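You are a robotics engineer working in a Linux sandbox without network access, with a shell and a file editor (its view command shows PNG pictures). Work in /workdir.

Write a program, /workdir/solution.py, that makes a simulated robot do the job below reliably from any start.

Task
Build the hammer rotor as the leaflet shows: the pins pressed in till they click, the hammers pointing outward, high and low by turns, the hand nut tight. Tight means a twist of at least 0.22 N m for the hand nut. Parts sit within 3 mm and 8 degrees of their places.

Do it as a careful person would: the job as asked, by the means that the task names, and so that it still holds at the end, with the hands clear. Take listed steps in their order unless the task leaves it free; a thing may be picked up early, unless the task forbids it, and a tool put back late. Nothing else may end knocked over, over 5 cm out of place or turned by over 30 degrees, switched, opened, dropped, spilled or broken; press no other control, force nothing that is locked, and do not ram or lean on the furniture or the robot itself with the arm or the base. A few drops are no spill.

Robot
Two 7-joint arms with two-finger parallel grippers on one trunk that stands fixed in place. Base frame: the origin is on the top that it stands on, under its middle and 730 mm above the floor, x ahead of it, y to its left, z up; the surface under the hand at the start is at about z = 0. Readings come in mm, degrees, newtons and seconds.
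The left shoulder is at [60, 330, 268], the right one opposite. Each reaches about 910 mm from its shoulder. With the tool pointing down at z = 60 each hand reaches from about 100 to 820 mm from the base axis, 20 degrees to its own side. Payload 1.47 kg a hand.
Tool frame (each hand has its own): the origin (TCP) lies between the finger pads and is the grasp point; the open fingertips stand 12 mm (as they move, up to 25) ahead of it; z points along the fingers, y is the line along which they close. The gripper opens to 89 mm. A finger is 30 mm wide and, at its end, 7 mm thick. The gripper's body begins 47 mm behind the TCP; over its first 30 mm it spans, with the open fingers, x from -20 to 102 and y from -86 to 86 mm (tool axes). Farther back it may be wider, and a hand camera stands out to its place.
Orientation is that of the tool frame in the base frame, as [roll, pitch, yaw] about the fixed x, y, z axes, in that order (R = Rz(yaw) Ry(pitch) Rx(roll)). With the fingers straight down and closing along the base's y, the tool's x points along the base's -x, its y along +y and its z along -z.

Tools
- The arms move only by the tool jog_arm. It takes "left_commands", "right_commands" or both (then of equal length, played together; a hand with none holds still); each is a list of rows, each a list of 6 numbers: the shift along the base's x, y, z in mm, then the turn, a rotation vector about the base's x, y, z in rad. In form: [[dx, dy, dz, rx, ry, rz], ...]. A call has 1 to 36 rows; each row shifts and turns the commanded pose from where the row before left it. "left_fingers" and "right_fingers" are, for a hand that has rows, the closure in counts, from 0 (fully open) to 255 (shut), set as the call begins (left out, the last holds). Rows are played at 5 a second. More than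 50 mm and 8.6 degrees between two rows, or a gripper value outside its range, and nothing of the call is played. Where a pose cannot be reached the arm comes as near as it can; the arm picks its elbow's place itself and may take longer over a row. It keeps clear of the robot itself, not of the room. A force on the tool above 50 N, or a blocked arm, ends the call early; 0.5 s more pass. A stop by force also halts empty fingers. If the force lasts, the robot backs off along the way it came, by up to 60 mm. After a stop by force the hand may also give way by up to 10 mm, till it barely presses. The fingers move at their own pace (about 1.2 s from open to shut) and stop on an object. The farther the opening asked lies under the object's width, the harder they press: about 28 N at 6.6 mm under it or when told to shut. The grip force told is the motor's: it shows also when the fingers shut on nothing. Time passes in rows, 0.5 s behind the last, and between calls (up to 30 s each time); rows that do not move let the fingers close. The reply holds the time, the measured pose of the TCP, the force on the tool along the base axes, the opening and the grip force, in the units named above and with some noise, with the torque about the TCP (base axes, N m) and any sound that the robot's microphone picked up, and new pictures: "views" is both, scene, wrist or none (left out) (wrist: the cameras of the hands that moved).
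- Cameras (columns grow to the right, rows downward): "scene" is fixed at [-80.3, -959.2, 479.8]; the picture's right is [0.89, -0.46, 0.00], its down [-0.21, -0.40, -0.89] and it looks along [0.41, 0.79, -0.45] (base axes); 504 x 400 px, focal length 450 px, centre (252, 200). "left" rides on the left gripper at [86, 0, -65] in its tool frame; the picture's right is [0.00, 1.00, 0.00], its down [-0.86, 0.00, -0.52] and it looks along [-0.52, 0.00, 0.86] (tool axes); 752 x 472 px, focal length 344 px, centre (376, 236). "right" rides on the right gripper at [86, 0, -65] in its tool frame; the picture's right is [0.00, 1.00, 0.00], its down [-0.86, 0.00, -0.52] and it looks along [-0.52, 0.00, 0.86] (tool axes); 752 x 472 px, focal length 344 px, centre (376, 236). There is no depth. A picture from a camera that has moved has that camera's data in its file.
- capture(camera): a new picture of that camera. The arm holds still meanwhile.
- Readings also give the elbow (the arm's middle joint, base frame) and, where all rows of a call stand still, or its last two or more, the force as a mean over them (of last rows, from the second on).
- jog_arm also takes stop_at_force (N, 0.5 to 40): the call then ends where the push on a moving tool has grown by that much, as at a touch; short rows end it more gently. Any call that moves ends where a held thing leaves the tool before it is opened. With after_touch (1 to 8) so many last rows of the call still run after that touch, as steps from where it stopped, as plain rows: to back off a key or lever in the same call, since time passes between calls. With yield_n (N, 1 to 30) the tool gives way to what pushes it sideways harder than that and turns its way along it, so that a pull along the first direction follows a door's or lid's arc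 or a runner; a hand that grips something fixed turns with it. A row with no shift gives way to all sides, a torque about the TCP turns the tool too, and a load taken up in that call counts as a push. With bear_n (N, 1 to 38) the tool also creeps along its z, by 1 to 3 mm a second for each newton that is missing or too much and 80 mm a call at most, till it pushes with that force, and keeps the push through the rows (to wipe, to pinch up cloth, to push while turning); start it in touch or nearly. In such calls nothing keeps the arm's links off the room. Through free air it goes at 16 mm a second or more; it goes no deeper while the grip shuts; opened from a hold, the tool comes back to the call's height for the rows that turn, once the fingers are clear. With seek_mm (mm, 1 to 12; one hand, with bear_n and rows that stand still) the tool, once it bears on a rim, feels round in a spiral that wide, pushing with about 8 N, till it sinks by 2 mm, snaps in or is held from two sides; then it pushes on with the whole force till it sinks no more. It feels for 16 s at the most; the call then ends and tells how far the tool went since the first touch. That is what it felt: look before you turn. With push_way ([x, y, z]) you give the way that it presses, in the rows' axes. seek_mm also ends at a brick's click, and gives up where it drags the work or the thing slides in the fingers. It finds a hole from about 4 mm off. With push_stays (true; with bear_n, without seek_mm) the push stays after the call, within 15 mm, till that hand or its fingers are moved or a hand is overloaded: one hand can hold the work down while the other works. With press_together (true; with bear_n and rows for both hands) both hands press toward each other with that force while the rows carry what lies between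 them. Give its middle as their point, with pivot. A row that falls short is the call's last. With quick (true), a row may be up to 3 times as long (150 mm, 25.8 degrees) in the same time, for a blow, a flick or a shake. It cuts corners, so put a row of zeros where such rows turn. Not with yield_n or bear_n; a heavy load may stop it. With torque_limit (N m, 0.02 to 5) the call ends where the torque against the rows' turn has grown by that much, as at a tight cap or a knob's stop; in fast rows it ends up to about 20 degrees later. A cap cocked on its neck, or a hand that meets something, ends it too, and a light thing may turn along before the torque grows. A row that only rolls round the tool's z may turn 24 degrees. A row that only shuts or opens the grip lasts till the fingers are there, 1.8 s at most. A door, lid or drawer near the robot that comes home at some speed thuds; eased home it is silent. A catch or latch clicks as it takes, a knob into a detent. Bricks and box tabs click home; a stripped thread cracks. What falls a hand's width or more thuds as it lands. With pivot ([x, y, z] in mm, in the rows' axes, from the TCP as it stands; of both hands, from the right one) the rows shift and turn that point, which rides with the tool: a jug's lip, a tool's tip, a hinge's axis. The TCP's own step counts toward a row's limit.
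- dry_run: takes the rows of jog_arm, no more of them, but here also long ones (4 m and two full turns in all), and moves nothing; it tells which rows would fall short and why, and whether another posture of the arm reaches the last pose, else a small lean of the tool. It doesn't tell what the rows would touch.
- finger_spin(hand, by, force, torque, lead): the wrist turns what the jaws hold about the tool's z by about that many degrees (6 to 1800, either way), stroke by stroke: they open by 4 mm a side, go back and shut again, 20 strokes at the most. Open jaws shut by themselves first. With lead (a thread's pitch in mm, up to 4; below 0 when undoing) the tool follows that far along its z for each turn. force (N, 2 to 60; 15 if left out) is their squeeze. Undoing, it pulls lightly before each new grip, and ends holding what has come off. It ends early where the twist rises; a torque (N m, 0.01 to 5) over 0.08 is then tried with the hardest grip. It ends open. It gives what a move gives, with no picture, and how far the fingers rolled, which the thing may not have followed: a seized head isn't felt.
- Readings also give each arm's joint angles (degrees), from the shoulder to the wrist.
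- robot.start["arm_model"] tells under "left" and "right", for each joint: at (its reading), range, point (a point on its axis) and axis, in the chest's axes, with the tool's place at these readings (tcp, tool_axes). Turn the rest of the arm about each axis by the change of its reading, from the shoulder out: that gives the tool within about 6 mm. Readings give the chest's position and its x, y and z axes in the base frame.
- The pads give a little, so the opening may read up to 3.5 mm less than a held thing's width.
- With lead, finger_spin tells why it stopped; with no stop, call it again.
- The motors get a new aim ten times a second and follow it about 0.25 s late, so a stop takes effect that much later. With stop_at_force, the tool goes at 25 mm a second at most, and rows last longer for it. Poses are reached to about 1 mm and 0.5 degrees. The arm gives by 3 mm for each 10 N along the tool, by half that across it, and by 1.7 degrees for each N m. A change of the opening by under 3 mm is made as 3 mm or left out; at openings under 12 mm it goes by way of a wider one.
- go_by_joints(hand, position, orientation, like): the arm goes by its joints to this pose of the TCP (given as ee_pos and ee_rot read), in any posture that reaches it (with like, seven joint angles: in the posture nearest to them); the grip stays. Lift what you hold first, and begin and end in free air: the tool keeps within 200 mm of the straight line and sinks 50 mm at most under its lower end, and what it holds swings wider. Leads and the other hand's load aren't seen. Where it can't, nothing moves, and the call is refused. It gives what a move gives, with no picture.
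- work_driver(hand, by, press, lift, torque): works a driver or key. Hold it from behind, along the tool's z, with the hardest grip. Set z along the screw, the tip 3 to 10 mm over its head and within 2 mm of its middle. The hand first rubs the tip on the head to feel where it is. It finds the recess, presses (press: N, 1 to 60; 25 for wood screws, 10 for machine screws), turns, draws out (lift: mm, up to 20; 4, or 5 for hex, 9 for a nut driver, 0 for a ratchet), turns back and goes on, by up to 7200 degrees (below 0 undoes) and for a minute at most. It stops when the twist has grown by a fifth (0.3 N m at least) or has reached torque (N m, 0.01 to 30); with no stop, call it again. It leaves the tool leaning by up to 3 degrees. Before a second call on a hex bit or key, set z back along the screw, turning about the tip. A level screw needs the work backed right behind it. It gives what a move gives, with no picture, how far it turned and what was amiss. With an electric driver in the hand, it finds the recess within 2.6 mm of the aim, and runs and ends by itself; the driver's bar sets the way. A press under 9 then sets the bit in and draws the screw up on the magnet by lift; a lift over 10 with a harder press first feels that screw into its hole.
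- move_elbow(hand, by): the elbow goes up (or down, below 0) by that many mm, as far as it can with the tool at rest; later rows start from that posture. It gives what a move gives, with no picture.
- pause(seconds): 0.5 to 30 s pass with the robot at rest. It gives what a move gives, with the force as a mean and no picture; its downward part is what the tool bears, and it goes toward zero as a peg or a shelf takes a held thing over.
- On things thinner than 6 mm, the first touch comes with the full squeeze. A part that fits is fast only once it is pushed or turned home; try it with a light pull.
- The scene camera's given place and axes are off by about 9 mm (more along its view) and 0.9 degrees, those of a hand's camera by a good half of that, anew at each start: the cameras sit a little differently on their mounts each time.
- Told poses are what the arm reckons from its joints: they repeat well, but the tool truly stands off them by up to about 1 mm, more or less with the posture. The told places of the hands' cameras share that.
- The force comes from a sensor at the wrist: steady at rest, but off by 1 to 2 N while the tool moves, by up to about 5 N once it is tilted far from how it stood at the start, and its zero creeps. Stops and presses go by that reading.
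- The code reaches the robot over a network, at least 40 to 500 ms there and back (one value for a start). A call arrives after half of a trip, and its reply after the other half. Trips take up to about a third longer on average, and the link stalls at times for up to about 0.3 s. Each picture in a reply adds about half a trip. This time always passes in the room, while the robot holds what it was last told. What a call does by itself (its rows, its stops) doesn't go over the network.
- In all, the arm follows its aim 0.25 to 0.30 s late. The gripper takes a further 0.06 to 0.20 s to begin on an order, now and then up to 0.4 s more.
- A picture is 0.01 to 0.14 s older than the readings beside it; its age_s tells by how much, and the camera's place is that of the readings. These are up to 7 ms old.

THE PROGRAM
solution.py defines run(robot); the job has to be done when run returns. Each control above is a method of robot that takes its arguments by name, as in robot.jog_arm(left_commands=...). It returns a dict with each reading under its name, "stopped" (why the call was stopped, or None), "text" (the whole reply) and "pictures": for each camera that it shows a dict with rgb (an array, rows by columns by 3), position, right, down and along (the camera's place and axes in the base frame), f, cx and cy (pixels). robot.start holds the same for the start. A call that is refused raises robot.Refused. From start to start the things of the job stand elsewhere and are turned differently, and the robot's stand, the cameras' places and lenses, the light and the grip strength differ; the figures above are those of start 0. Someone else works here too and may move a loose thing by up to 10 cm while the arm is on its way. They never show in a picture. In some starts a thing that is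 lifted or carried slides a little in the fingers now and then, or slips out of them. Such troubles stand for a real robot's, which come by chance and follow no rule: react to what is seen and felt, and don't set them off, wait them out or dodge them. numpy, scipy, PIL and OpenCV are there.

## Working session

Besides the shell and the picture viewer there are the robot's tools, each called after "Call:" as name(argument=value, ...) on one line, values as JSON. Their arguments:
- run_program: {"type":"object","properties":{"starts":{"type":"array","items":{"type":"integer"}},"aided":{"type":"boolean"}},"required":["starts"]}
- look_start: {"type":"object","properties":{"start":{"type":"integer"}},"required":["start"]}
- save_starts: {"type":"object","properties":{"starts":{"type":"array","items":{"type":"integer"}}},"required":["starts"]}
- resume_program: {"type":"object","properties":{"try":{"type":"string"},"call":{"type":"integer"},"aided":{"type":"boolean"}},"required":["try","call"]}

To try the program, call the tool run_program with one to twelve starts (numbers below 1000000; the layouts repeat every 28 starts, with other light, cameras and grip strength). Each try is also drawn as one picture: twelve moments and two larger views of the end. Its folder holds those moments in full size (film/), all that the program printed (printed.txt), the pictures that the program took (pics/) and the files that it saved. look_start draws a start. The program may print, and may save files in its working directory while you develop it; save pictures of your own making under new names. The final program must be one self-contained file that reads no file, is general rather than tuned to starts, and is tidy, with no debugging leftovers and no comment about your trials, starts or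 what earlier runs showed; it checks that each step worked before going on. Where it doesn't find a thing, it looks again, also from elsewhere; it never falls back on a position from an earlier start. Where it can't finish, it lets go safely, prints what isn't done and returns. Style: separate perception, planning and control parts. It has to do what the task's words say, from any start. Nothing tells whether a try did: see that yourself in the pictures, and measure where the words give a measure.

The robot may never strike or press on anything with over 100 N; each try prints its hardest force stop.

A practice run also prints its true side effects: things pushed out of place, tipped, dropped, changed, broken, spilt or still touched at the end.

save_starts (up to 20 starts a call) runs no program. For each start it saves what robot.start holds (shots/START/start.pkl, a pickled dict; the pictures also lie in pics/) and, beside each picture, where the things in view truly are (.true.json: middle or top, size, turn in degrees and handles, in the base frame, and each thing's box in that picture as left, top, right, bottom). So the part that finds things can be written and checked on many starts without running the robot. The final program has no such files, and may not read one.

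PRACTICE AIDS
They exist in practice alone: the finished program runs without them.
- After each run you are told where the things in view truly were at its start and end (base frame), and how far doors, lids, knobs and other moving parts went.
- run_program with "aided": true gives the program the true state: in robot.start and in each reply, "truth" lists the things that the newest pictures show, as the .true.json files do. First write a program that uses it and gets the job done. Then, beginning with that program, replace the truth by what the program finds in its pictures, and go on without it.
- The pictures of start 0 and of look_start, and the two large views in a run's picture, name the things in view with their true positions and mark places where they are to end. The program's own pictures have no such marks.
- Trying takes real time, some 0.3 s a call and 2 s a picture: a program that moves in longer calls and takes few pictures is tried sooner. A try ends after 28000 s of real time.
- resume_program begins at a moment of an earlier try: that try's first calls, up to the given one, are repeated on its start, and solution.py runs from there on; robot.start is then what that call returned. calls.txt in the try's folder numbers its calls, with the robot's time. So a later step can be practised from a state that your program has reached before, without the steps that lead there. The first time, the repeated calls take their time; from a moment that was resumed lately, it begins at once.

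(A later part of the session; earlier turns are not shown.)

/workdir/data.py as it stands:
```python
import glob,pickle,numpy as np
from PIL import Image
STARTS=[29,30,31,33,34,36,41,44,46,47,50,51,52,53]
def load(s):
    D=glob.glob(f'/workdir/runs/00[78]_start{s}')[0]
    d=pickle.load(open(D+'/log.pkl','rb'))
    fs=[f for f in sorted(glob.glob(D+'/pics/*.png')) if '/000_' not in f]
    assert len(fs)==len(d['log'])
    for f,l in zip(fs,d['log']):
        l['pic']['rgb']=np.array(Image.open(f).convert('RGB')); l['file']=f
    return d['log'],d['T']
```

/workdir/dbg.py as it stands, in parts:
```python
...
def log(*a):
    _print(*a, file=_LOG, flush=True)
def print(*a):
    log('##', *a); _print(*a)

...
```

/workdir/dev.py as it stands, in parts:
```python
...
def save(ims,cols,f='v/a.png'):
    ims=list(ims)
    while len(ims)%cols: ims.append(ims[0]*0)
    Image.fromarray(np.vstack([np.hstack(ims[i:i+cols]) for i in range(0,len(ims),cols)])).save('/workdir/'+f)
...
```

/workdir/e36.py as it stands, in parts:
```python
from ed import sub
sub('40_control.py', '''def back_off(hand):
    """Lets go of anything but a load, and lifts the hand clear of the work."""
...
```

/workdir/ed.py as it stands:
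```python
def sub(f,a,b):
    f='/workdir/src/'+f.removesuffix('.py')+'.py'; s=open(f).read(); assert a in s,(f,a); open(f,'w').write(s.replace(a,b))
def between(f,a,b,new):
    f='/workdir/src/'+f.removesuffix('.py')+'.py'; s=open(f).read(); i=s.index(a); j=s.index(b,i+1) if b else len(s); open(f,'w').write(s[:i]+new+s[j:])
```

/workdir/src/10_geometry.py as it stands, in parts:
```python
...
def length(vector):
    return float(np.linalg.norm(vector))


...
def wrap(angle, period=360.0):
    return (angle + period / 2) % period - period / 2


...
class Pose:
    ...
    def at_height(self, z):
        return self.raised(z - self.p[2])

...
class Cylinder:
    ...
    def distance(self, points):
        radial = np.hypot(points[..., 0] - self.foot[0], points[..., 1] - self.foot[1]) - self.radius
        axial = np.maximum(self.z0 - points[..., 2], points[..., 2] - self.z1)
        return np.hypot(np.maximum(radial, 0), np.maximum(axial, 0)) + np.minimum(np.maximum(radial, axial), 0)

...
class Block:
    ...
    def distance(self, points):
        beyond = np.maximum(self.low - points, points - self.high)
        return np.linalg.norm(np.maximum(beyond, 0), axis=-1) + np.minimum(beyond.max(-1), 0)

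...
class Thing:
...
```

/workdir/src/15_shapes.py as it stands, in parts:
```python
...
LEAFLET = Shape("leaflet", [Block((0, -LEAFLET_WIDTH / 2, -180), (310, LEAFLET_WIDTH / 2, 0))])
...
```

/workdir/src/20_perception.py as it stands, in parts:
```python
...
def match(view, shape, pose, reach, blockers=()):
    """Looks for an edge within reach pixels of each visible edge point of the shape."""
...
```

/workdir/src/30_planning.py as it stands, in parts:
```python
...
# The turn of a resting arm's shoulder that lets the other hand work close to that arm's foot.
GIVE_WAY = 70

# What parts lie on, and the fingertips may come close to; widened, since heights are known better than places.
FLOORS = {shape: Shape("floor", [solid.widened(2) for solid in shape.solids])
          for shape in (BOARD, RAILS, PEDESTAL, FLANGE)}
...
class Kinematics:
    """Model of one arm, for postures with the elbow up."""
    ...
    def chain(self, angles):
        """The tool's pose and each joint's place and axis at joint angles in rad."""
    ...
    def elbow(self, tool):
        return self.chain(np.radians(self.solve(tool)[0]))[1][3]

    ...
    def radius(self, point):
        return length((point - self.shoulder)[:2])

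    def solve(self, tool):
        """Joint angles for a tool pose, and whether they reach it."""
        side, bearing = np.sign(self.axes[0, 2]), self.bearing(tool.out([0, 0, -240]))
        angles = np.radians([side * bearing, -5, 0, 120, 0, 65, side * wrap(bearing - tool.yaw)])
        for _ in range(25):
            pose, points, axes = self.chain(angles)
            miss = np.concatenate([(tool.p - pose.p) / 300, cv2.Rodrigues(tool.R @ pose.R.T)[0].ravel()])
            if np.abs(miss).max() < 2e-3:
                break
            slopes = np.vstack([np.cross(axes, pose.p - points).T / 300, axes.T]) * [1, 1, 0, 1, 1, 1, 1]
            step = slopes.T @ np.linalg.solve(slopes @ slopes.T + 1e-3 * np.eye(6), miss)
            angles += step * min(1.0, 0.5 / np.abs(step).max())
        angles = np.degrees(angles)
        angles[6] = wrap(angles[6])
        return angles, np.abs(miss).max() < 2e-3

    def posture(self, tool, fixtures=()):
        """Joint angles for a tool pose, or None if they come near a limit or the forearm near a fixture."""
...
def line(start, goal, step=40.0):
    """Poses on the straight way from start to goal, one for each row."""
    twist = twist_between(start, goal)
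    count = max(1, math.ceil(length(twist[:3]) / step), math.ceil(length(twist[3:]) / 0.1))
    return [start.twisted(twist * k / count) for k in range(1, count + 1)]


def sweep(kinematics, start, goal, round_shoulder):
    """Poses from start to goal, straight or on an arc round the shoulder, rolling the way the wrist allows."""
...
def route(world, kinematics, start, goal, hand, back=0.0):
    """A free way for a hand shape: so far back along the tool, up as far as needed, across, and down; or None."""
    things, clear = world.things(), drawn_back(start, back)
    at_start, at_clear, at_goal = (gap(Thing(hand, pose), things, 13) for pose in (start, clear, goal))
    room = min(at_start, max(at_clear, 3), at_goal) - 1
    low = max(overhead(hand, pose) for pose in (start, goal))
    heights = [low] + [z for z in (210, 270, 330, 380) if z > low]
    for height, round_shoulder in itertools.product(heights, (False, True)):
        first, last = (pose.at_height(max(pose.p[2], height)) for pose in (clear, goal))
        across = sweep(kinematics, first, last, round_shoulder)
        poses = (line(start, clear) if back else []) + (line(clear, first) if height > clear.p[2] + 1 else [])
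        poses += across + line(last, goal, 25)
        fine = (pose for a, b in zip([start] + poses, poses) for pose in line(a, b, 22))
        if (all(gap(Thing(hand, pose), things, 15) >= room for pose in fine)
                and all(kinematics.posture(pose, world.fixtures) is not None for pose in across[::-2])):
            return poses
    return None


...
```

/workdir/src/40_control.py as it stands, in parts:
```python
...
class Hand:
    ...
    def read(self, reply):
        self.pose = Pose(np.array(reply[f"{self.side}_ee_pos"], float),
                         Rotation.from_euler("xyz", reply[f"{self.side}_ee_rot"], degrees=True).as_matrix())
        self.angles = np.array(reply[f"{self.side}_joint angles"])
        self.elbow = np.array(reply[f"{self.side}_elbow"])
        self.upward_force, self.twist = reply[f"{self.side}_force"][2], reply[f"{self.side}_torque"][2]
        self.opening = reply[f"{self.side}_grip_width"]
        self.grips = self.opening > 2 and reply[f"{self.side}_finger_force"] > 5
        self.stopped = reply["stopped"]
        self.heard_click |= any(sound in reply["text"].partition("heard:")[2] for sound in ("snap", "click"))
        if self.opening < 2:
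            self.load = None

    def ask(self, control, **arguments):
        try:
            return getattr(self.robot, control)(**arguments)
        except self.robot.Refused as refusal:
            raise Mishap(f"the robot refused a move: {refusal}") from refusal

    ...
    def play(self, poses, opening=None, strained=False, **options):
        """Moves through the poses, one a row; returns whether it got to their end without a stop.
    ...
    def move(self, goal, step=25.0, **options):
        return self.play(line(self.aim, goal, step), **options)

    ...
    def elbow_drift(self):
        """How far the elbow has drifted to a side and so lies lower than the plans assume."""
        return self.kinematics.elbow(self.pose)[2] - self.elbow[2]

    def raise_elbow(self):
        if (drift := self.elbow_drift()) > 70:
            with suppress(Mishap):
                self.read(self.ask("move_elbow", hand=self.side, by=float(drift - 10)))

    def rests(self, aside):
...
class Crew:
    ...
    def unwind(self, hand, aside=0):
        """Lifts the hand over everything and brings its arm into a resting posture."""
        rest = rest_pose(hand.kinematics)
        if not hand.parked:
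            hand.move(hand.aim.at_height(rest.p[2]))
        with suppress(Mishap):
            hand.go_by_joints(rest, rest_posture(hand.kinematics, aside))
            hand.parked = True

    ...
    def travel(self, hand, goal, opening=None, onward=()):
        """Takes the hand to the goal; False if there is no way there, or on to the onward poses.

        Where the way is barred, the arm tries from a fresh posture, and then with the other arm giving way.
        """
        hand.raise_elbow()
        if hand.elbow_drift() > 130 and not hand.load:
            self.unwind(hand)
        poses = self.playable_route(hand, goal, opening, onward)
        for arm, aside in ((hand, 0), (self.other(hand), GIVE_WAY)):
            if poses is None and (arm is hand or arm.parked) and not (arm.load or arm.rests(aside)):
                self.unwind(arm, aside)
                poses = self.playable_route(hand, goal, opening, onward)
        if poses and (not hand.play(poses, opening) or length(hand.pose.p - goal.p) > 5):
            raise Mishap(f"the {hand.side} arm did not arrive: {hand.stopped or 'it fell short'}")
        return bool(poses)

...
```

```bash
cd /workdir; sed -n '350,425p' runs/059_start389/calls.txt | sed 's/ s jog_arm/j/; s/ s dry_run/d/; s/ /:/' | tr '\n' ' '; grep -l "forearm\|was blocked" runs/*/log.txt runs/*/printed.txt; grep -h "was blocked" runs/*/log.txt | cut -c1-420; grep -n "def rest_pose" -A8 src/30_planning.py; grep -n "def survey_poses" -A16 src/30_planning.py; sed -n 232,246p src/25_find.py
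```

```text
350:700.2d 351:704.2j 352:705.2j 353:707.0 s move_elbow 354:707.2d 355:709.9j 356:711.7j 357:712.0d 358:714.4j 359:715.4j 360:715.7d 361:717.7j 362:718.6j 363:719.0d 364:721.7j 365:722.6j 366:723.0d 367:724.9j 368:725.9j 369:726.3d 370:729.6j 371:730.6j 372:730.9d 373:732.9j 374:733.9j 375:734.2d 376:737.8j 377:739.5 s move_elbow 378:739.7d 379:742.2j 380:743.2j 381:744.7 s move_elbow 382:744.9d 383:746.9j 384:747.8j 385:748.2d 386:750.5j 387:751.5j 388:751.8d 389:753.8j 390:754.8j 391:755.1d 392:757.7j 393:758.6j 394:759.0d 395:760.9j 396:761.9j 397:762.2d 398:765.6j 399:766.6j 400:766.9d 401:768.9j 402:769.9j 403:783.8d 404:787.1j 405:789.2 s move_elbow 406:789.5d 407:793.3j 408:794.2j 409:795.9 s move_elbow 410:796.1d 411:797.9j 412:798.9j 413:799.6d 414:806.0j 415:806.9j 416:808.5 s move_elbow 417:809.1d 418:817.0j 419:818.4j 420:819.4j 421:821.2 s move_elbow 422:821.5d 423:825.4j 424:826.4j 425:826.8d runs/024_start165/log.txt
runs/059_start389/printed.txt
671:def rest_pose(kinematics):
672-    bearing = 55 * np.sign(kinematics.shoulder[1])
673-    return Pose(kinematics.shoulder + 330 * level(bearing), about_z(bearing + 180) @ FINGERS_DOWN).at_height(370)
674-
675-
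676-def rest_posture(kinematics, aside):
677-    """Rough joint angles at the resting pose: as the plans assume them, but for a turn of the shoulder."""
678-    return kinematics.solve(rest_pose(kinematics))[0] + aside * np.array([1, 0, -1, 0, 0, 0, 0])
679-
659:def survey_poses(kinematics, second_look):
660-    """Tool poses, high above everything, from which one hand sees its half of the table."""
661-    first = ((330, 590, 0, 22), (500, 520, 0, 22), (330, 330, 0, 22), (500, 260, 0, 22),
662-             (640, 190, 60, 0), (575, 135, 90, 22), (490, 60, 0, 22), (290, 90, 0, 22))
663-    second = ((280, 680, -20, 5), (440, 620, -40, 10), (580, 400, -70, 10), (390, 400, 0, 5),
664-              (430, 160, 80, 10), (540, 10, 130, 5), (330, 170, 10, 5), (270, 0, 30, 5))
665-    side = np.sign(kinematics.shoulder[1])
666-    for x, y, yaw, lean in second if second_look else first:
667-        R = about_z(180 + side * yaw) @ about_y(lean) @ FINGERS_DOWN
668-        yield Pose(np.array([x, side * y, 440.0]) - R @ HAND_CAMERA, R)
669-
670-
671-def rest_pose(kinematics):
672-    bearing = 55 * np.sign(kinematics.shoulder[1])
673-    return Pose(kinematics.shoulder + 330 * level(bearing), about_z(bearing + 180) @ FINGERS_DOWN).at_height(370)
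674-
675-
    colours, table = survey.colour_maps
    paper = (colours[..., 1] < -0.08).astype(np.uint8)
    for board in boards:
        corners = (board.surface()[:, 1::-1] - survey.low[::-1]) / 2
        cv2.fillConvexPoly(paper, cv2.convexHull(corners.astype(np.int32)), 0)
    w = LEAFLET_WIDTH / 2
    regions = [(paper, 4, 40, -w, -w / 3), (paper, 4, 40, -w / 3, w / 3), (paper, 4, 40, w / 3, w),
               (table, -20, 4, -w, w), (1 - paper, -20, 4, -w, w),
               (table, 4, 40, w, w + 28), (table, 4, 40, -w - 28, -w)]
    faces = [best_slide(survey.views, SHEET, [Pose(foot.p, foot.R @ about_z(yaw) @ about_y(-LEAFLET_SLOPE))
                                              for yaw in range(-3, 4)], grid(24, 2))
             for score, foot in survey.best_rectangle(regions, range(0, 360, 3), 5, 60) if score > 0.05]
    fits = [refine(survey.views, SHEET, face, FLAT, reaches=(5, 3, 2)) for face in faces]
    return [Thing(LEAFLET, fit.pose) for fit in sorted(fits, key=lambda fit: (0.1 - fit.quality) * fit.points)[:1]]
```

```bash
cd /workdir; grep -h "forearm" runs/024_start165/log.txt | cut -c1-500 | head -3; cat > solution.py <<'E'
def run(robot):
    print(robot.start['text'])
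    robot.capture(camera='scene'); robot.capture(camera='left'); robot.capture(camera='right')
E
```

```text
658 t1343 cpu209 jog_arm {'left_commands': 18, 'stop_at_force': 6} [877.1, 113.1, 38.3] [179.6, -35.1, -16.2] F [-0.7, 0.0, 0.5] T [0.0, -0.06, 0.03] w 55.7 0.0 q [10, 81, 16, 34, -19, 31, 4] ez265  | the left forearm leant on something, up to 7 N
659 t1345 cpu209 jog_arm {'left_commands': 1, 'left_fingers': 255} [877.4, 113.1, 38.2] [179.7, -34.7, -16.2] F [-0.7, 1.2, 2.4] T [0.01, 0.0, 0.01] w 39.1 22.7 q [10, 82, 16, 32, -19, 33, 4] ez259  | the left forearm leant on something, up to 5 N
```

Call:
resume_program(try="059_start389", call=404, aided=true)

```text
start 389: the program ran to its end; ended at 788 s after 3 calls; force stops 0; side effects: none; picture: runs/060_start389/film.png
truly, at the start (base frame, mm): rotor hub middle [482.0, 26.0, 53.0], turned 177.0 degrees; short spacer middle [189.0, -283.0, 5.0], turned -112.0 degrees; mill hammer middle [690.0, -110.0, 19.0], turned 90.0 degrees; long spacer middle [311.0, -1.0, 23.0], turned 35.0 degrees; long spacer middle [180.0, 153.0, 23.0], turned 151.0 degrees; mill hammer middle [746.0, -110.0, 19.0], turned 87.0 degrees; short spacer middle [252.0, -102.0, 13.0], turned 52.0 degrees; short spacer middle [296.0, -103.0, 13.0], turned 179.0 degrees; mill hammer middle [802.0, -110.0, 19.0], turned 89.0 degrees; long spacer middle [111.0, 24.0, 23.0], turned -133.0 degrees; long spacer middle [114.0, 188.0, 10.0], turned -175.0 degrees; mill hammer middle [858.0, -109.0, 19.0], turned 92.0 degrees; rotor disc middle [679.0, 5.0, 20.0], turned 5.0 degrees; rotor washer middle [843.0, 1.0, 17.0], turned 0.0 degrees; hammer pin middle [130.0, 101.0, 43.0], turned 5.0 degrees; hammer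 pin middle [185.0, 106.0, 43.0], turned 5.0 degrees
truly, at the end (base frame, mm): rotor hub middle [482.0, 26.0, 53.0], turned 177.0 degrees; short spacer middle [189.0, -283.0, 5.0], turned -112.0 degrees; mill hammer middle [690.0, -110.0, 19.0], turned 97.0 degrees; long spacer middle [485.0, 68.0, 33.0], turned 159.0 degrees; long spacer middle [481.0, -16.0, 33.0], turned 12.0 degrees; mill hammer middle [746.0, -110.0, 19.0], turned 87.0 degrees; short spacer middle [525.0, 24.0, 23.0], turned 93.0 degrees; short spacer middle [441.0, 28.0, 23.0], turned 33.0 degrees; mill hammer middle [802.0, -110.0, 19.0], turned 89.0 degrees; long spacer middle [111.0, 25.0, 23.0], turned -133.0 degrees; long spacer middle [114.0, 188.0, 10.0], turned -175.0 degrees; mill hammer middle [858.0, -109.0, 19.0], turned 92.0 degrees; short spacer middle [108.0, -113.0, 10.0], turned 66.0 degrees; rotor disc middle [679.0, 5.0, 20.0], turned 5.0 degrees; rotor washer middle [843.0, 1.0, 17.0], turned 0.0 degrees; hammer pin middle [481.0, -16.0, 41.0], turned -4.0 degrees
time: 787.1
left_ee_pos: [242.3, 380.9, 361.8]
left_ee_rot: [175.8, -8.4, 31.4]
left_force: [0.5, -0.2, 0.2]
left_torque: [0.04, 0.09, -0.02]
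left_grip_width: 0.0
left_finger_force: 22.7
left_joint angles: [-110.6, 84.3, 159.2, 136.7, -34.4, 119.0, 78.5]
left_elbow: [-24.0, 605.0, 346.0]
right_ee_pos: [248.8, -600.7, 369.4]
right_ee_rot: [-180.0, -0.1, -55.0]
right_force: [-0.9, 0.2, 0.1]
right_torque: [-0.03, -0.14, -0.01]
right_grip_width: 0.0
right_finger_force: 22.3
right_joint angles: [-9.1, -35.1, -31.4, 119.4, -17.5, 91.3, 18.9]
right_elbow: [-74.1, -335.9, 533.9]
left joints allow a turn about the tool's z of: [300.0, -140.0]
the left forearm leant on something, up to 57 N
chest position: [0.2, 0.0, 268.1]
chest axes: [[1.0, 0.0, 0.0], [0.0, 1.0, 0.0], [0.0, 0.0, 1.0]]
hardest press of base, trunk or arm so far: 56 N
stops so far: 1
stopped in row 9 (left hand): the arm was blocked (forearm on something outside); the commanded pose is now the measured one
```

```bash
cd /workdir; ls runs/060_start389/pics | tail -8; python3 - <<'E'
from PIL import Image
import glob
fs=sorted(glob.glob('runs/060_start389/pics/*.png'),key=lambda f:int(f.split('/')[-1].split('_')[0]))[-3:]
W=Image.new('RGB',(1504,1072))
W.paste(Image.open(fs[0]).resize((756,600)),(0,0)); W.paste(Image.open(fs[1]),(0,600)); W.paste(Image.open('runs/059_start389/pics/427_left.png'),(752,600)); W.paste(Image.open('runs/059_start389/pics/463_left.png'),(752,0))
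W.save('v/a.png')
E
```

```text
454_scene.json
454_scene.png
455_left.json
455_left.png
456_right.json
456_right.png
```

View /workdir/v/a.png

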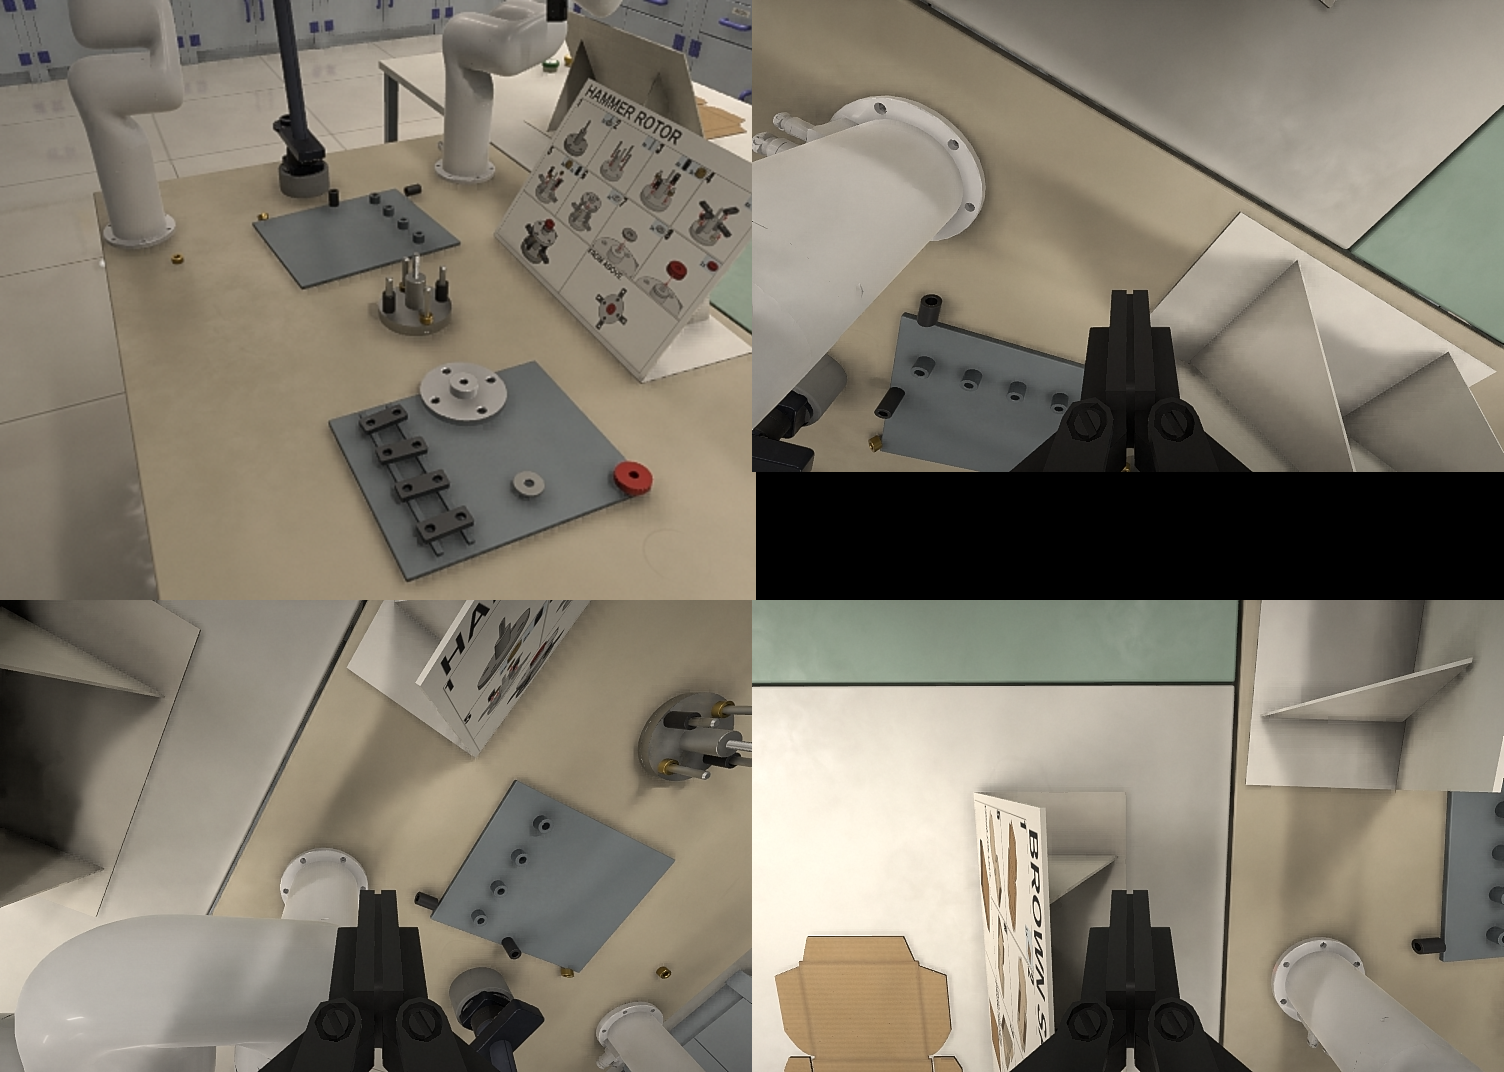

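```bash
cd /workdir; cp solution_059.txt solution.py; grep -c "leant" runs/*/log.txt | grep -v ":0"; ls runs/*/log.txt | wc -l; grep -h -o "hardest press of base, trunk or arm so far: [0-9]* N" runs/*/log.txt | sort | uniq -c; cat > t77.py <<'E'
from dev import *
import re,ast
def readlog(D):
    out=[]
    for l in open(D+'/log.txt'):
        m=re.match(r"(\d+) t\d+ cpu\d+ (\w+) (\{.*?\}) (\[.*?\]) (\[.*?\]) F .* q (\[.*?\]) ez(\d+)",l)
        if m:
            a=m[3]; side='left' if 'left' in a else 'right' if 'right' in a else None
            if not side: continue
            rows=re.search(r"commands': (\d+)",a)
            out.append(dict(n=int(m[1]),name=m[2],side=side,rows=int(rows[1]) if rows else 0,pose=Pose(np.array(eval(m[4])),Rotation.from_euler('xyz',eval(m[5]),degrees=True).as_matrix()),q=np.array(eval(m[6]),float),ez=int(m[7])))
    return out
def kins(D):
    st=pickle.load(open(D+'/rec.pkl','rb'))['start']
    chest=Pose(np.array(st["chest position"]), np.array(st["chest axes"]).T)
    return {s:Kinematics(st['arm_model'][s],chest) for s in('left','right')},st
def follow(k,q,poses,W=np.ones(7)):
    q=np.radians(q); path=[]
    for tool in poses:
        for _ in range(4):
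            pose,points,axes=k.chain(q)
            miss=np.concatenate([(tool.p-pose.p)/300,cv2.Rodrigues(tool.R@pose.R.T)[0].ravel()])
            J=np.vstack([np.cross(axes,pose.p-points).T/300,axes.T])*W
            q=q+W*(J.T@np.linalg.solve(J@J.T+1e-4*np.eye(6),miss))
        path.append(k.chain(q)[1][3])
    return np.degrees(q),np.array(path)
if __name__=='__main__':
    D='runs/055_start369'; L=readlog(D); K,st=kins(D)
    for s in K:
        ls=[l for l in L if l['side']==s and l['n']<280]
        for a,b in zip(ls,ls[1:]):
            if b['name']=='jog_arm' and b['rows']>3 and min(a['pose'].p[2],b['pose'].p[2])>340:
                P=sweep(K[s],a['pose'],b['pose'],False); P=[p for u,v in zip([a['pose']]+P,P) for p in line(u,v,15)]
                q,path=follow(K[s],a['q'],P)
                print(s[0],b['n'],a['q'].astype(int),b['q'].astype(int),(q-b['q']).round().astype(int)[:3],b['ez'],int(path[-1,2]),path[path[:,2].argmin()].astype(int))
E
python3 t77.py | head -50
```

```text
runs/024_start165/log.txt:2
132
l 33 [-56 -28   0 120   0  88  -1] [-41 -40 -15 136   8  70 -56] [ 0  0 -1] 524 525 [-62 242 525]
l 36 [-41 -40 -15 136   8  70 -56] [-32 -25   1 128  14  58 -37] [-2  0  1] 556 556 [-59 244 527]
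l 39 [-33 -25   1 128  14  58 -37] [-28 -76  10 151  19  84 -22] [1 0 0] 388 387 [-178  198  387]
l 42 [-28 -76  10 151  19  84 -22] [-34 -43  34 134  27  63 -12] [-1  0  0] 511 510 [-171  195  397]
l 45 [-34 -43  34 134  27  63 -12] [-122  -38  113   59   35  102   64] [-1  2  3] 487 490 [203 194 490]
l 48 [-122  -38  113   59   35  102   64] [-116  -51  104   48   29  110   98] [0 0 2] 442 443 [208 140 443]
l 51 [-116  -51  104   48   29  110   98] [-23 -31  52 121  16  60  23] [-2 -2  1] 535 530 [190 133 450]
l 54 [-23 -31  52 120  16  60  23] [  2 -66  37 138  24  81  27] [1 0 0] 425 425 [-191  310  425]
l 153 [-32 -41 -22 136   3  70 -52] [-23 -25  -7 128  10  58 -34] [-1  0  1] 556 556 [-80 264 522]
l 156 [-23 -25  -7 128  10  58 -34] [-21 -76   8 152  14  82 -16] [1 1 0] 392 392 [-192  231  392]
l 159 [-21 -75   8 152  14  82 -16] [-26 -40  29 135  20  60  -6] [0 0 0] 521 521 [-185  228  402]
l 162 [-26 -40  29 135  20  60  -6] [-10  33  55  60 -27  99  96] [-1  1  3] 498 496 [250 322 496]
l 165 [-11  33  56  60 -27  99  96] [ 16  40  40  46 -42 115 129] [0 0 2] 465 466 [261 237 466]
l 168 [ 16  40  40  46 -42 115 129] [-11 -25  44 121   6  59  31] [ 2  1 -1] 549 551 [253 250 480]
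l 171 [-11 -25  44 121   6  59  31] [ 11 -61  34 139  18  78  34] [0 0 0] 448 448 [-176  344  448]
l 174 [ 11 -61  34 139  18  78  34] [-11 -34 -30 119 -16  91  18] [ 2 -1 -2] 535 533 [-199  345  413]
l 231 [-30 -43 -23 136   1  70 -49] [-20 -25 -10 128   8  58 -32] [-1  0  1] 555 555 [-88 269 519]
l 234 [-20 -25 -10 128   8  58 -32] [-18 -75   7 151  12  82 -14] [1 0 0] 394 395 [-195  244  395]
l 237 [-18 -75   7 151  12  82 -14] [-22 -39  26 135  18  60  -4] [0 0 0] 525 525 [-188  242  406]
l 240 [-22 -39  26 135  18  59  -4] [-10  32  53  60 -25  99  95] [0 0 0] 499 500 [246 319 500]
l 243 [-10  32  53  60 -25  99  95] [ 17  40  38  46 -41 115 129] [0 0 1] 467 466 [260 234 466]
l 246 [ 17  40  38  46 -41 115 129] [ -8 -24  42 121   5  59  32] [ 1  0 -1] 551 552 [252 247 479]
l 249 [ -8 -24  42 121   5  59  32] [ 13 -60  34 139  16  77  35] [0 0 0] 453 452 [-173  351  452]
l 252 [ 13 -60  34 139  16  77  35] [ -8 -36 -32 119 -18  92  19] [ 1  0 -1] 532 531 [-198  354  414]
r 6 [-56 -28   1 120   0  88   0] [-41 -40 -16 136   8  70 -56] [0 0 0] 526 525 [ -61 -243  525]
r 9 [-41 -40 -16 136   8  70 -56] [-32 -25   1 128  14  59 -37] [-1  0  1] 556 556 [ -60 -245  527]
r 12 [-32 -25   1 128  14  59 -37] [-28 -76  10 151  19  84 -22] [1 0 0] 388 388 [-179 -200  388]
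r 15 [-28 -76  10 151  19  84 -22] [-34 -44  34 134  27  63 -12] [-1  0  0] 509 509 [-171 -195  397]
r 18 [-34 -44  34 134  27  63 -12] [-122  -37  114   58   34  102   65] [-1  0  1] 489 490 [ 204 -194  490]
r 21 [-122  -37  114   58   34  102   65] [-116  -51  106   48   28  110   99] [0 1 1] 441 443 [ 209 -141  443]
r 24 [-116  -51  106   48   28  110   98] [-22 -30  51 120  14  60  24] [-2 -2  2] 537 533 [ 191 -135  451]
r 27 [-22 -30  51 120  14  60  24] [  4 -65  37 138  23  80  28] [0 0 0] 429 429 [-189 -315  429]
r 31 [ 38 -49  20 139  -3  75  54] [ 21 -50 -44 117 -33 102  37] [ 0 -1  0] 484 482 [-168 -453  413]
r 176 [ 20 -49 -44 117 -32 101  36] [ 27 -78 -44 131 -44  91  -6] [0 0 1] 366 365 [-171 -489  365]
r 180 [-31 -42 -22 136   2  70 -50] [-23 -25  -7 128   9  58 -34] [0 0 0] 556 555 [ -84 -266  520]
r 183 [-23 -25  -7 128   9  58 -34] [-20 -75   7 151  13  82 -16] [0 0 0] 393 393 [-191 -232  393]
r 186 [-20 -75   7 151  13  82 -16] [-25 -40  28 135  20  60  -6] [0 0 0] 523 523 [-186 -233  404]
r 189 [-25 -40  28 135  20  60  -6] [-10  33  55  60 -27  99  96] [-1  0  2] 499 497 [ 249 -322  497]
r 192 [-10  32  55  60 -27  99  96] [ 16  39  40  48 -41 114 130] [-1  1  1] 469 469 [ 260 -239  469]
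r 195 [ 16  39  40  48 -41 114 129] [-10 -25  43 121   6  59  31] [ 2  1 -1] 549 551 [ 251 -251  482]
r 198 [-10 -25  43 121   6  59  31] [ 11 -61  34 139  18  78  34] [0 0 0] 449 448 [-175 -347  448]
r 201 [ 11 -61  34 139  17  78  34] [ -9 -34 -32 119 -17  92  18] [0 0 0] 535 535 [-198 -346  414]
r 254 [ -9 -34 -32 119 -17  92  18] [  2 -58 -40 135 -25  75 -26] [ 1 -1 -1] 454 454 [-167 -375  454]
r 258 [-31 -42 -23 136   1  69 -50] [-21 -25  -9 128   8  58 -33] [-1  0  1] 555 555 [ -86 -267  519]
r 261 [-21 -25  -9 128   8  58 -33] [-19 -75   7 151  13  82 -15] [1 0 0] 394 394 [-194 -240  394]
r 264 [-19 -75   7 151  13  82 -15] [-24 -40  28 135  19  60  -5] [ 0  1 -1] 524 523 [-187 -237  404]
r 267 [-24 -40  28 135  19  60  -5] [-10  32  54  59 -26 100  95] [0 1 2] 498 497 [ 249 -320  497]
r 270 [-10  32  54  59 -26  99  95] [ 16  39  39  47 -41 114 129] [0 1 1] 468 467 [ 260 -237  467]
r 273 [ 16  39  39  47 -41 114 129] [ -9 -24  42 121   5  58  31] [ 2  0 -1] 551 551 [ 251 -249  481]
r 276 [ -9 -24  42 121   5  58  31] [ 12 -60  34 139  16  77  35] [0 0 0] 452 450 [-173 -350  450]
```

```bash
cd /workdir; cat > e37.py <<'E'
from ed import sub
sub('30_planning.py', '''    def solve(self, tool):
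        """Joint angles for a tool pose, and whether they reach it."""
        side, bearing = np.sign(self.axes[0, 2]), self.bearing(tool.out([0, 0, -240]))
        angles = np.radians([side * bearing, -5, 0, 120, 0, 65, side * wrap(bearing - tool.yaw)])
        for _ in range(25):
''', '''    def reach(self, angles, tool, free=1):
        """Where the least turns of the free joints toward a tool pose lead, and whether that reaches it."""
        angles = np.radians(angles)
        for _ in range(25):
''')
sub('30_planning.py', '''axes.T]) * [1, 1, 0, 1, 1, 1, 1]
''', '''axes.T]) * free
''')
sub('30_planning.py', '''        angles = np.degrees(angles)
        angles[6] = wrap(angles[6])
        return angles, np.abs(miss).max() < 2e-3
''', '''        return np.degrees(angles), np.abs(miss).max() < 2e-3

    def solve(self, tool):
        """Joint angles for a tool pose, and whether they reach it."""
        side, bearing = np.sign(self.axes[0, 2]), self.bearing(tool.out([0, 0, -240]))
        guess = [side * bearing, -5, 0, 120, 0, 65, side * wrap(bearing - tool.yaw)]
        angles, reached = self.reach(guess, tool, free=[1, 1, 0, 1, 1, 1, 1])
        angles[6] = wrap(angles[6])
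        return angles, reached

    def rows_before_sag(self, angles, poses):
        """How many of the poses the arm follows from these angles before its elbow drifts down to the furniture."""
        for count, pose in enumerate(poses):
            angles = self.reach(angles, pose)[0]
            height = self.chain(np.radians(angles))[1][3, 2]
            if height < SAFE_ELBOW and height < self.elbow(pose)[2] - 30:
                return count
        return len(poses)
''')
sub('30_planning.py', '''GIVE_WAY = 70
''', '''GIVE_WAY = 70
# The height at which an elbow passes over whatever stands on the tables round the robot.
SAFE_ELBOW = 440
''')
sub('40_control.py', '''    def raise_elbow(self):
        if (drift := self.elbow_drift()) > 70:
            with suppress(Mishap):
                self.read(self.ask("move_elbow", hand=self.side, by=float(drift - 10)))
''', '''    def raise_elbow(self, allowed):
        if (drift := self.elbow_drift()) > allowed:
            with suppress(Mishap):
                self.read(self.ask("move_elbow", hand=self.side, by=float(drift - allowed / 7)))

    def cruise(self, poses, opening=None):
        """Like play, for a long way in free air: it halts to raise the elbow before that sags."""
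        while poses:
            if self.kinematics.rows_before_sag(self.angles, poses[:3]) < len(poses[:3]):
                self.raise_elbow(10)
            count = max(self.kinematics.rows_before_sag(self.angles, poses), 2)
            if not self.play(poses[:count], opening):
                return False
            poses = poses[count:]
        return True
''')
sub('40_control.py', '''            hand.move(hand.aim.at_height(rest.p[2]))
''', '''            hand.cruise(line(hand.aim, hand.aim.at_height(rest.p[2]), 25))
''')
sub('40_control.py', '''        hand.raise_elbow()
''', '''        hand.raise_elbow(70)
''')
sub('40_control.py', '''(not hand.play(poses, opening) or''', '''(not hand.cruise(poses, opening) or''')
E
PYTHONPATH=. python3 e37.py; cat > t78.py <<'E'
from t77 import *
from multiprocessing import Pool
def sim(D,new):
    L=readlog(D); K,st=kins(D); E=[]; stops=0; calls=0
    R=pickle.load(open(D+'/rec.pkl','rb'))['rec']
    leaf=[Thing(LEAFLET,Pose(np.array(x[1]),np.array(x[2]))) for x in R[-1]['state']['fixtures'] if x[0]=='leaflet']
    for s,k in K.items():
        ls=[l for l in L if l['side']==s]; q=ls[0]['q']
        ez=lambda q:k.chain(np.radians(q))[1][3,2]
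        def raise_(q,tool,allowed):
            d=k.elbow(tool)[2]-ez(q)
            if d<=allowed: return q,0
            goal=ez(q)+d-allowed/7-4
            for _ in range(200):
                pose,points,axes=k.chain(np.radians(q)); J=np.vstack([np.cross(axes,pose.p-points).T/300,axes.T]); n=np.linalg.svd(J)[2][-1]
                q2=max((k.reach(q+g*n*2,tool)[0] for g in(1,-1)),key=ez)
                if ez(q2)<=ez(q): break
                q=q2
                if ez(q)>goal: break
            return q,1
        for a,b in zip(ls,ls[1:]):
            if b['name']=='go_by_joints': q=b['q']; continue
            if b['name']!='jog_arm' or b['rows']<2: continue
            A,B=a['pose'],b['pose']; far=length((A.p-B.p)[:2])>45 or (min(A.p[2],B.p[2])>135)
            if far:
                f,l=(p.at_height(max(p.p[2],150)) for p in(A,B)); P=line(A,f)+sweep(k,f,l,False)+line(l,B,25)
                if any(k.posture(p) is None for p in P[::3]): P=line(A,f)+sweep(k,f,l,True)+line(l,B,25)
                q,n=raise_(q,A,70); stops+=n
            else: P=line(A,B)
            while P:
                c=len(P)
                if new and far:
                    if k.rows_before_sag(q,P[:3])<len(P[:3]): q,n=raise_(q,A,10); stops+=n
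                    c=max(k.rows_before_sag(q,P),2)
                calls+=1
                for p in P[:c]:
                    q=k.reach(q,p)[0]; pts=k.chain(np.radians(q))[1]; A=p
                    E.append([*pts[3],min([t.distance(np.linspace(pts[3],pts[4],8)).min() for t in leaf]+[999]),b['n']])
                P=P[c:]
    E=np.array(E); o=E[np.abs(E[:,1])>470]; back=E[E[:,0]<-60]
    return stops,calls,o[o[:,2].argmin()].astype(int)[[0,1,2,4]] if len(o) else None,int(back[:,2].min()),int(E[:,3].min())
def both(D): return D[5:],sim(D,0),sim(D,1)
if __name__=='__main__':
    for r in Pool(2).imap(both,sorted(glob.glob('runs/032_*')+glob.glob('runs/035_*')+glob.glob('runs/024_start165'))): print(r[0],*r[1],'|',*r[2],flush=True)
E
nproc; time python3 t78.py
```

```text
2
024_start165 18 352 [-157 -523  331  106] 257 133 | 22 371 [-119 -538  383  283] 372 130
032_start300 60 683 [-119  567  284  136] 146 121 | 86 753 [-137 -507  403 1045] 381 133
032_start301 4 239 [ -92 -551  394   91] 387 273 | 9 248 [-157 -479  406   31] 387 273
032_start302 10 276 [ -77 -593  251  380] 251 218 | 11 284 [-158 -477  406   31] 388 203
032_start303 12 286 [-122  564  287  310] 287 298 | 15 296 [-156 -480  405   31] 387 298
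032_start304 53 505 [-106  576  273  522] 273 161 | 81 556 [-148  526  351  704] 351 162
032_start305 7 324 [-169  471  393  403] 266 135 | 17 337 [-156  479  406  555] 369 138
032_start306 4 227 [-155 -471  417   31] 387 296 | 7 231 [-156 -479  406   31] 387 299
032_start307 12 270 [  94 -600  388  492] 271 297 | 15 281 [-156 -479  405   31] 365 289
032_start308 5 232 [-148 -470  427   31] 195 245 | 7 238 [-159 -475  407   31] 380 214
032_start309 17 286 [-149 -535  319  439] 319 269 | 20 301 [-135 -509  402  364] 387 268
032_start310 6 247 [-155 -470  417   31] 335 200 | 8 253 [-153  487  404  364] 344 201
032_start311 13 314 [-144  540  314  454] 314 184 | 15 327 [-138  505  404  479] 388 171
035_start324 38 424 [ 112 -614  337  959] 320 161 | 44 460 [-137 -507  403  866] 387 173
035_start325 86 684 [-113  571  278 1299] 278 169 | 123 770 [-145 -529  349  549] 349 170
035_start326 102 751 [ -98 -581  270 1122] 270 182 | 149 850 [-146  527  350 1753] 350 184
035_start327 36 461 [-64 599 246 580] 241 151 | 63 509 [-130 -538  361  254] 361 137
035_start328 36 408 [ -95 -583  266  619] 266 119 | 50 446 [-136 -508  402  253] 387 121
035_start329 76 614 [  3 620 304 311] 310 269 | 101 686 [-146 -527  350 1642] 350 266
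035_start330 31 441 [  11 -622  300  295] 215 161 | 59 491 [-191 -473  337  238] 308 203
035_start331 19 347 [-119  566  284  212] 284 170 | 26 367 [-137  506  403  423] 381 168
035_start332 26 409 [  1 619 305 539] 312 138 | 40 444 [-55 572 396 539] 387 144
035_start333 37 470 [-100 -580  269  118] 269 104 | 54 508 [-145 -528  351  374] 351 98
035_start334 44 456 [-133  554  300  233] 229 266 | 56 501 [-136  508  403  258] 387 270
035_start335 36 409 [-124  562  287  312] 287 296 | 46 451 [-124  539  371  606] 363 301
real	2m18.055s
user	4m7.472s
sys	0m0.156s
```

```bash
cd /workdir; python3 - <<'E'
s=open('t78.py').read()
s=s.replace("P=line(A,f)+sweep(k,f,l,False)+line(l,B,25)","cc=new>1 and k.radius((A.p+B.p)/2)<min(250,k.radius(A.p),k.radius(B.p)); P=line(A,f)+sweep(k,f,l,cc)+line(l,B,25)").replace("sweep(k,f,l,True)","sweep(k,f,l,not cc)")
s=s.replace("return D[5:],sim(D,0),sim(D,1)","return D[5:],(),sim(D,2)")
open('t79.py','w').write(s)
E
time python3 t79.py
```

```text
024_start165 | 11 357 [-118  474  457   88] 375 90
032_start300 | 63 733 [ -21 -558  440 1265] 387 133
032_start301 | 6 245 [ -33 -550  444  436] 387 273
032_start302 | 9 281 [-118  473  457   73] 388 211
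032_start303 | 14 297 [-126 -473  449  383] 387 300
032_start304 | 36 522 [ -71 -533  441  263] 386 161
032_start305 | 11 334 [-105  505  442  722] 386 140
032_start306 | 5 231 [ 16 563 448 223] 387 305
032_start307 | 10 277 [-128  483  440   73] 387 289
032_start308 | 4 235 [-110  495  447   73] 387 232
032_start309 | 13 296 [-104 -507  440   91] 387 269
032_start310 | 6 250 [ -85 -524  440  504] 387 201
032_start311 | 15 325 [ -74 -522  451   91] 388 195
035_start324 | 20 439 [  50 -572  440  959] 387 173
035_start325 | 63 725 [   0 -568  436 1041] 388 172
035_start326 | 82 786 [ -67 -534  442  249] 387 184
035_start327 | 36 483 [ -83 -522  443  489] 387 118
035_start328 | 31 427 [-115 -497  440  348] 387 127
035_start329 | 63 645 [-117  495  441  864] 387 271
035_start330 | 26 456 [-98 506 447 380] 379 203
035_start331 | 24 363 [ -69 -533  442  355] 386 170
035_start332 | 22 426 [ -66 -537  440  241] 383 162
035_start333 | 35 488 [-123 -488  441  666] 386 99
035_start334 | 30 480 [218 516 437 830] 387 265
035_start335 | 25 431 [-105  507  440  606] 387 307
real	1m20.221s
user	2m23.073s
sys	0m0.131s
```

```bash
cd /workdir; cat > e38.py <<'E'
from ed import sub
sub('30_planning.py', '''    for height, round_shoulder in itertools.product(heights, (False, True)):
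''', '''    cuts_close = kinematics.radius((start.p + goal.p) / 2) < min(250, *map(kinematics.radius, (start.p, goal.p)))
    for height, round_shoulder in itertools.product(heights, (cuts_close, not cuts_close)):
''')
sub('40_control.py', '''        if self.opening < 2:
            self.load = None
''', '''        if self.opening < 2:
            self.load = None
        for remark in reply["text"].splitlines():
            if "leant on" in remark:
                print(f"Warning: {remark}")
''')
E
PYTHONPATH=. python3 e38.py
for d in runs/*/log.txt; do s=$(echo $d | sed -E 's/.*start([0-9]+).*/\1/'); if [ $((s%28)) = 25 ]; then echo $d; grep -h "# plan.*\(nut\|washer\|disc\)" $d; grep "# fixtures" $d | tail -1 | grep -o "leaflet.*"; fi; done; python3 - <<'E'
import sys; sys.path.insert(0,'.')
from t77 import *
K,st=kins('runs/024_start165'); k=K['left']
print(st['arm_model']['left']['range'])
pose,p,a=k.chain(np.radians([10, 81, 16, 34, -19, 31, 4])); print(p,a)
pose,p,a=k.chain(np.radians([0, 0, 0, 90, 0, 0, 0])); print(p,a)
E
```

```text
runs/020_start25/log.txt
leaflet', [99.0, 20.0, 0.0], 6)]
runs/021_start137/log.txt
leaflet', [530.0, 240.0, 0.0], 89)]
runs/024_start165/log.txt
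  # plan rotor disc left [679.   6.  20.] T0 direct lean0 [ 0.    0.   24.45] cost0.0
  # plan washer left [842.   2.  17.] T0 RESTAGE lean35 [-8.23  0.   20.67] cost8.2
  # plan washer left [580. 130.   2.] T0 direct lean0 [ 0.   0.  23.9] cost3.9
  # plan hand nut left [879. 112.  16.] T0 RESTAGE lean35 [-8.81  0.   20.89] cost8.2
  # plan hand nut left [580. 130.   8.] T0 direct lean0 [ 0.  0. 21.] cost0.0
leaflet', [531.0, 241.0, 0.0], 88)]
runs/032_start305/log.txt
  # plan rotor disc right [679.   4.  20.] T0 direct lean0 [ 0.    0.   24.45] cost0.0
  # plan washer left [842.   1.  18.] T0 RESTAGE lean35 [-4.91  0.   21.16] cost8.2
  # plan washer left [580. 170.   2.] T0 direct lean0 [ 0.   0.  23.9] cost3.9
  # plan hand nut left [880. 110.  16.] T0 RESTAGE lean35 [-8.81  0.   20.89] cost8.2
  # plan hand nut left [580. 170.   8.] T0 direct lean0 [ 0.  0. 21.] cost0.0
leaflet', [532.0, 241.0, 0.0], 89)]
runs/035_start333/log.txt
  # plan rotor disc left [679.   4.  20.] T0 direct lean0 [ 0.    0.   24.45] cost0.0
  # plan washer left [843.   1.  16.] T0 RESTAGE lean35 [-8.52  0.   21.08] cost8.2
  # plan washer left [580. 170.   2.] T0 direct lean0 [ 0.   0.  23.9] cost9.9
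  # plan hand nut left [879. 110.  16.] T0 RESTAGE lean35 [-8.81  0.   20.89] cost8.2
  # plan hand nut left [580. 170.   8.] T0 direct lean0 [ 0.  0. 21.] cost0.0
  # plan hand nut right [575. 153.   8.] T0 RESTAGE lean54 [-10.08   0.    20.07] cost16.4
  # plan hand nut right [ 580. -150.   20.] T90 RESTAGE lean24 [-5.65 -0.   17.81] cost6.6
  # plan hand nut right [ 560. -170.    8.] T0 direct lean0 [ 0.  0. 21.] cost0.0
  # plan hand nut right [ 563. -164.    8.] T0 direct lean0 [ 0.  0. 21.] cost0.0
leaflet', [530.0, 240.0, 0.0], 88)]
[[-175.0, 175.0], [-116.0, 118.0], [-175.0, 175.0], [-3.0, 181.0], [-175.0, 175.0], [-95.0, 178.0], [-175.0, 175.0]]
[[ 60.03 329.78 268.  ]
 [ 60.03 329.78 268.  ]
 [345.   279.42 313.83]
 [350.35 263.79 264.02]
 [681.41 169.62 194.31]
 [681.41 169.62 194.31]
 [792.44 129.44 159.16]] [[ 0.    0.   -1.  ]
 [ 0.17  0.98  0.  ]
 [-0.97  0.17 -0.16]
 [ 0.21  0.94 -0.27]
 [-0.86  0.31  0.4 ]
 [ 0.35  0.94  0.03]
 [-0.55  0.18  0.82]]
[[ 60.03 329.78 268.  ]
 [ 60.03 329.78 268.  ]
 [ 60.04 329.76 560.99]
 [112.51 329.75 561.08]
 [455.06 329.57 638.51]
 [455.06 329.57 638.51]
 [552.04 329.6  714.49]] [[ 0.  0. -1.]
 [ 0.  1.  0.]
 [ 0. -0. -1.]
 [ 0.  1. -0.]
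 [-1.  0.  0.]
 [ 0.  1. -0.]
 [-1.  0.  0.]]
```

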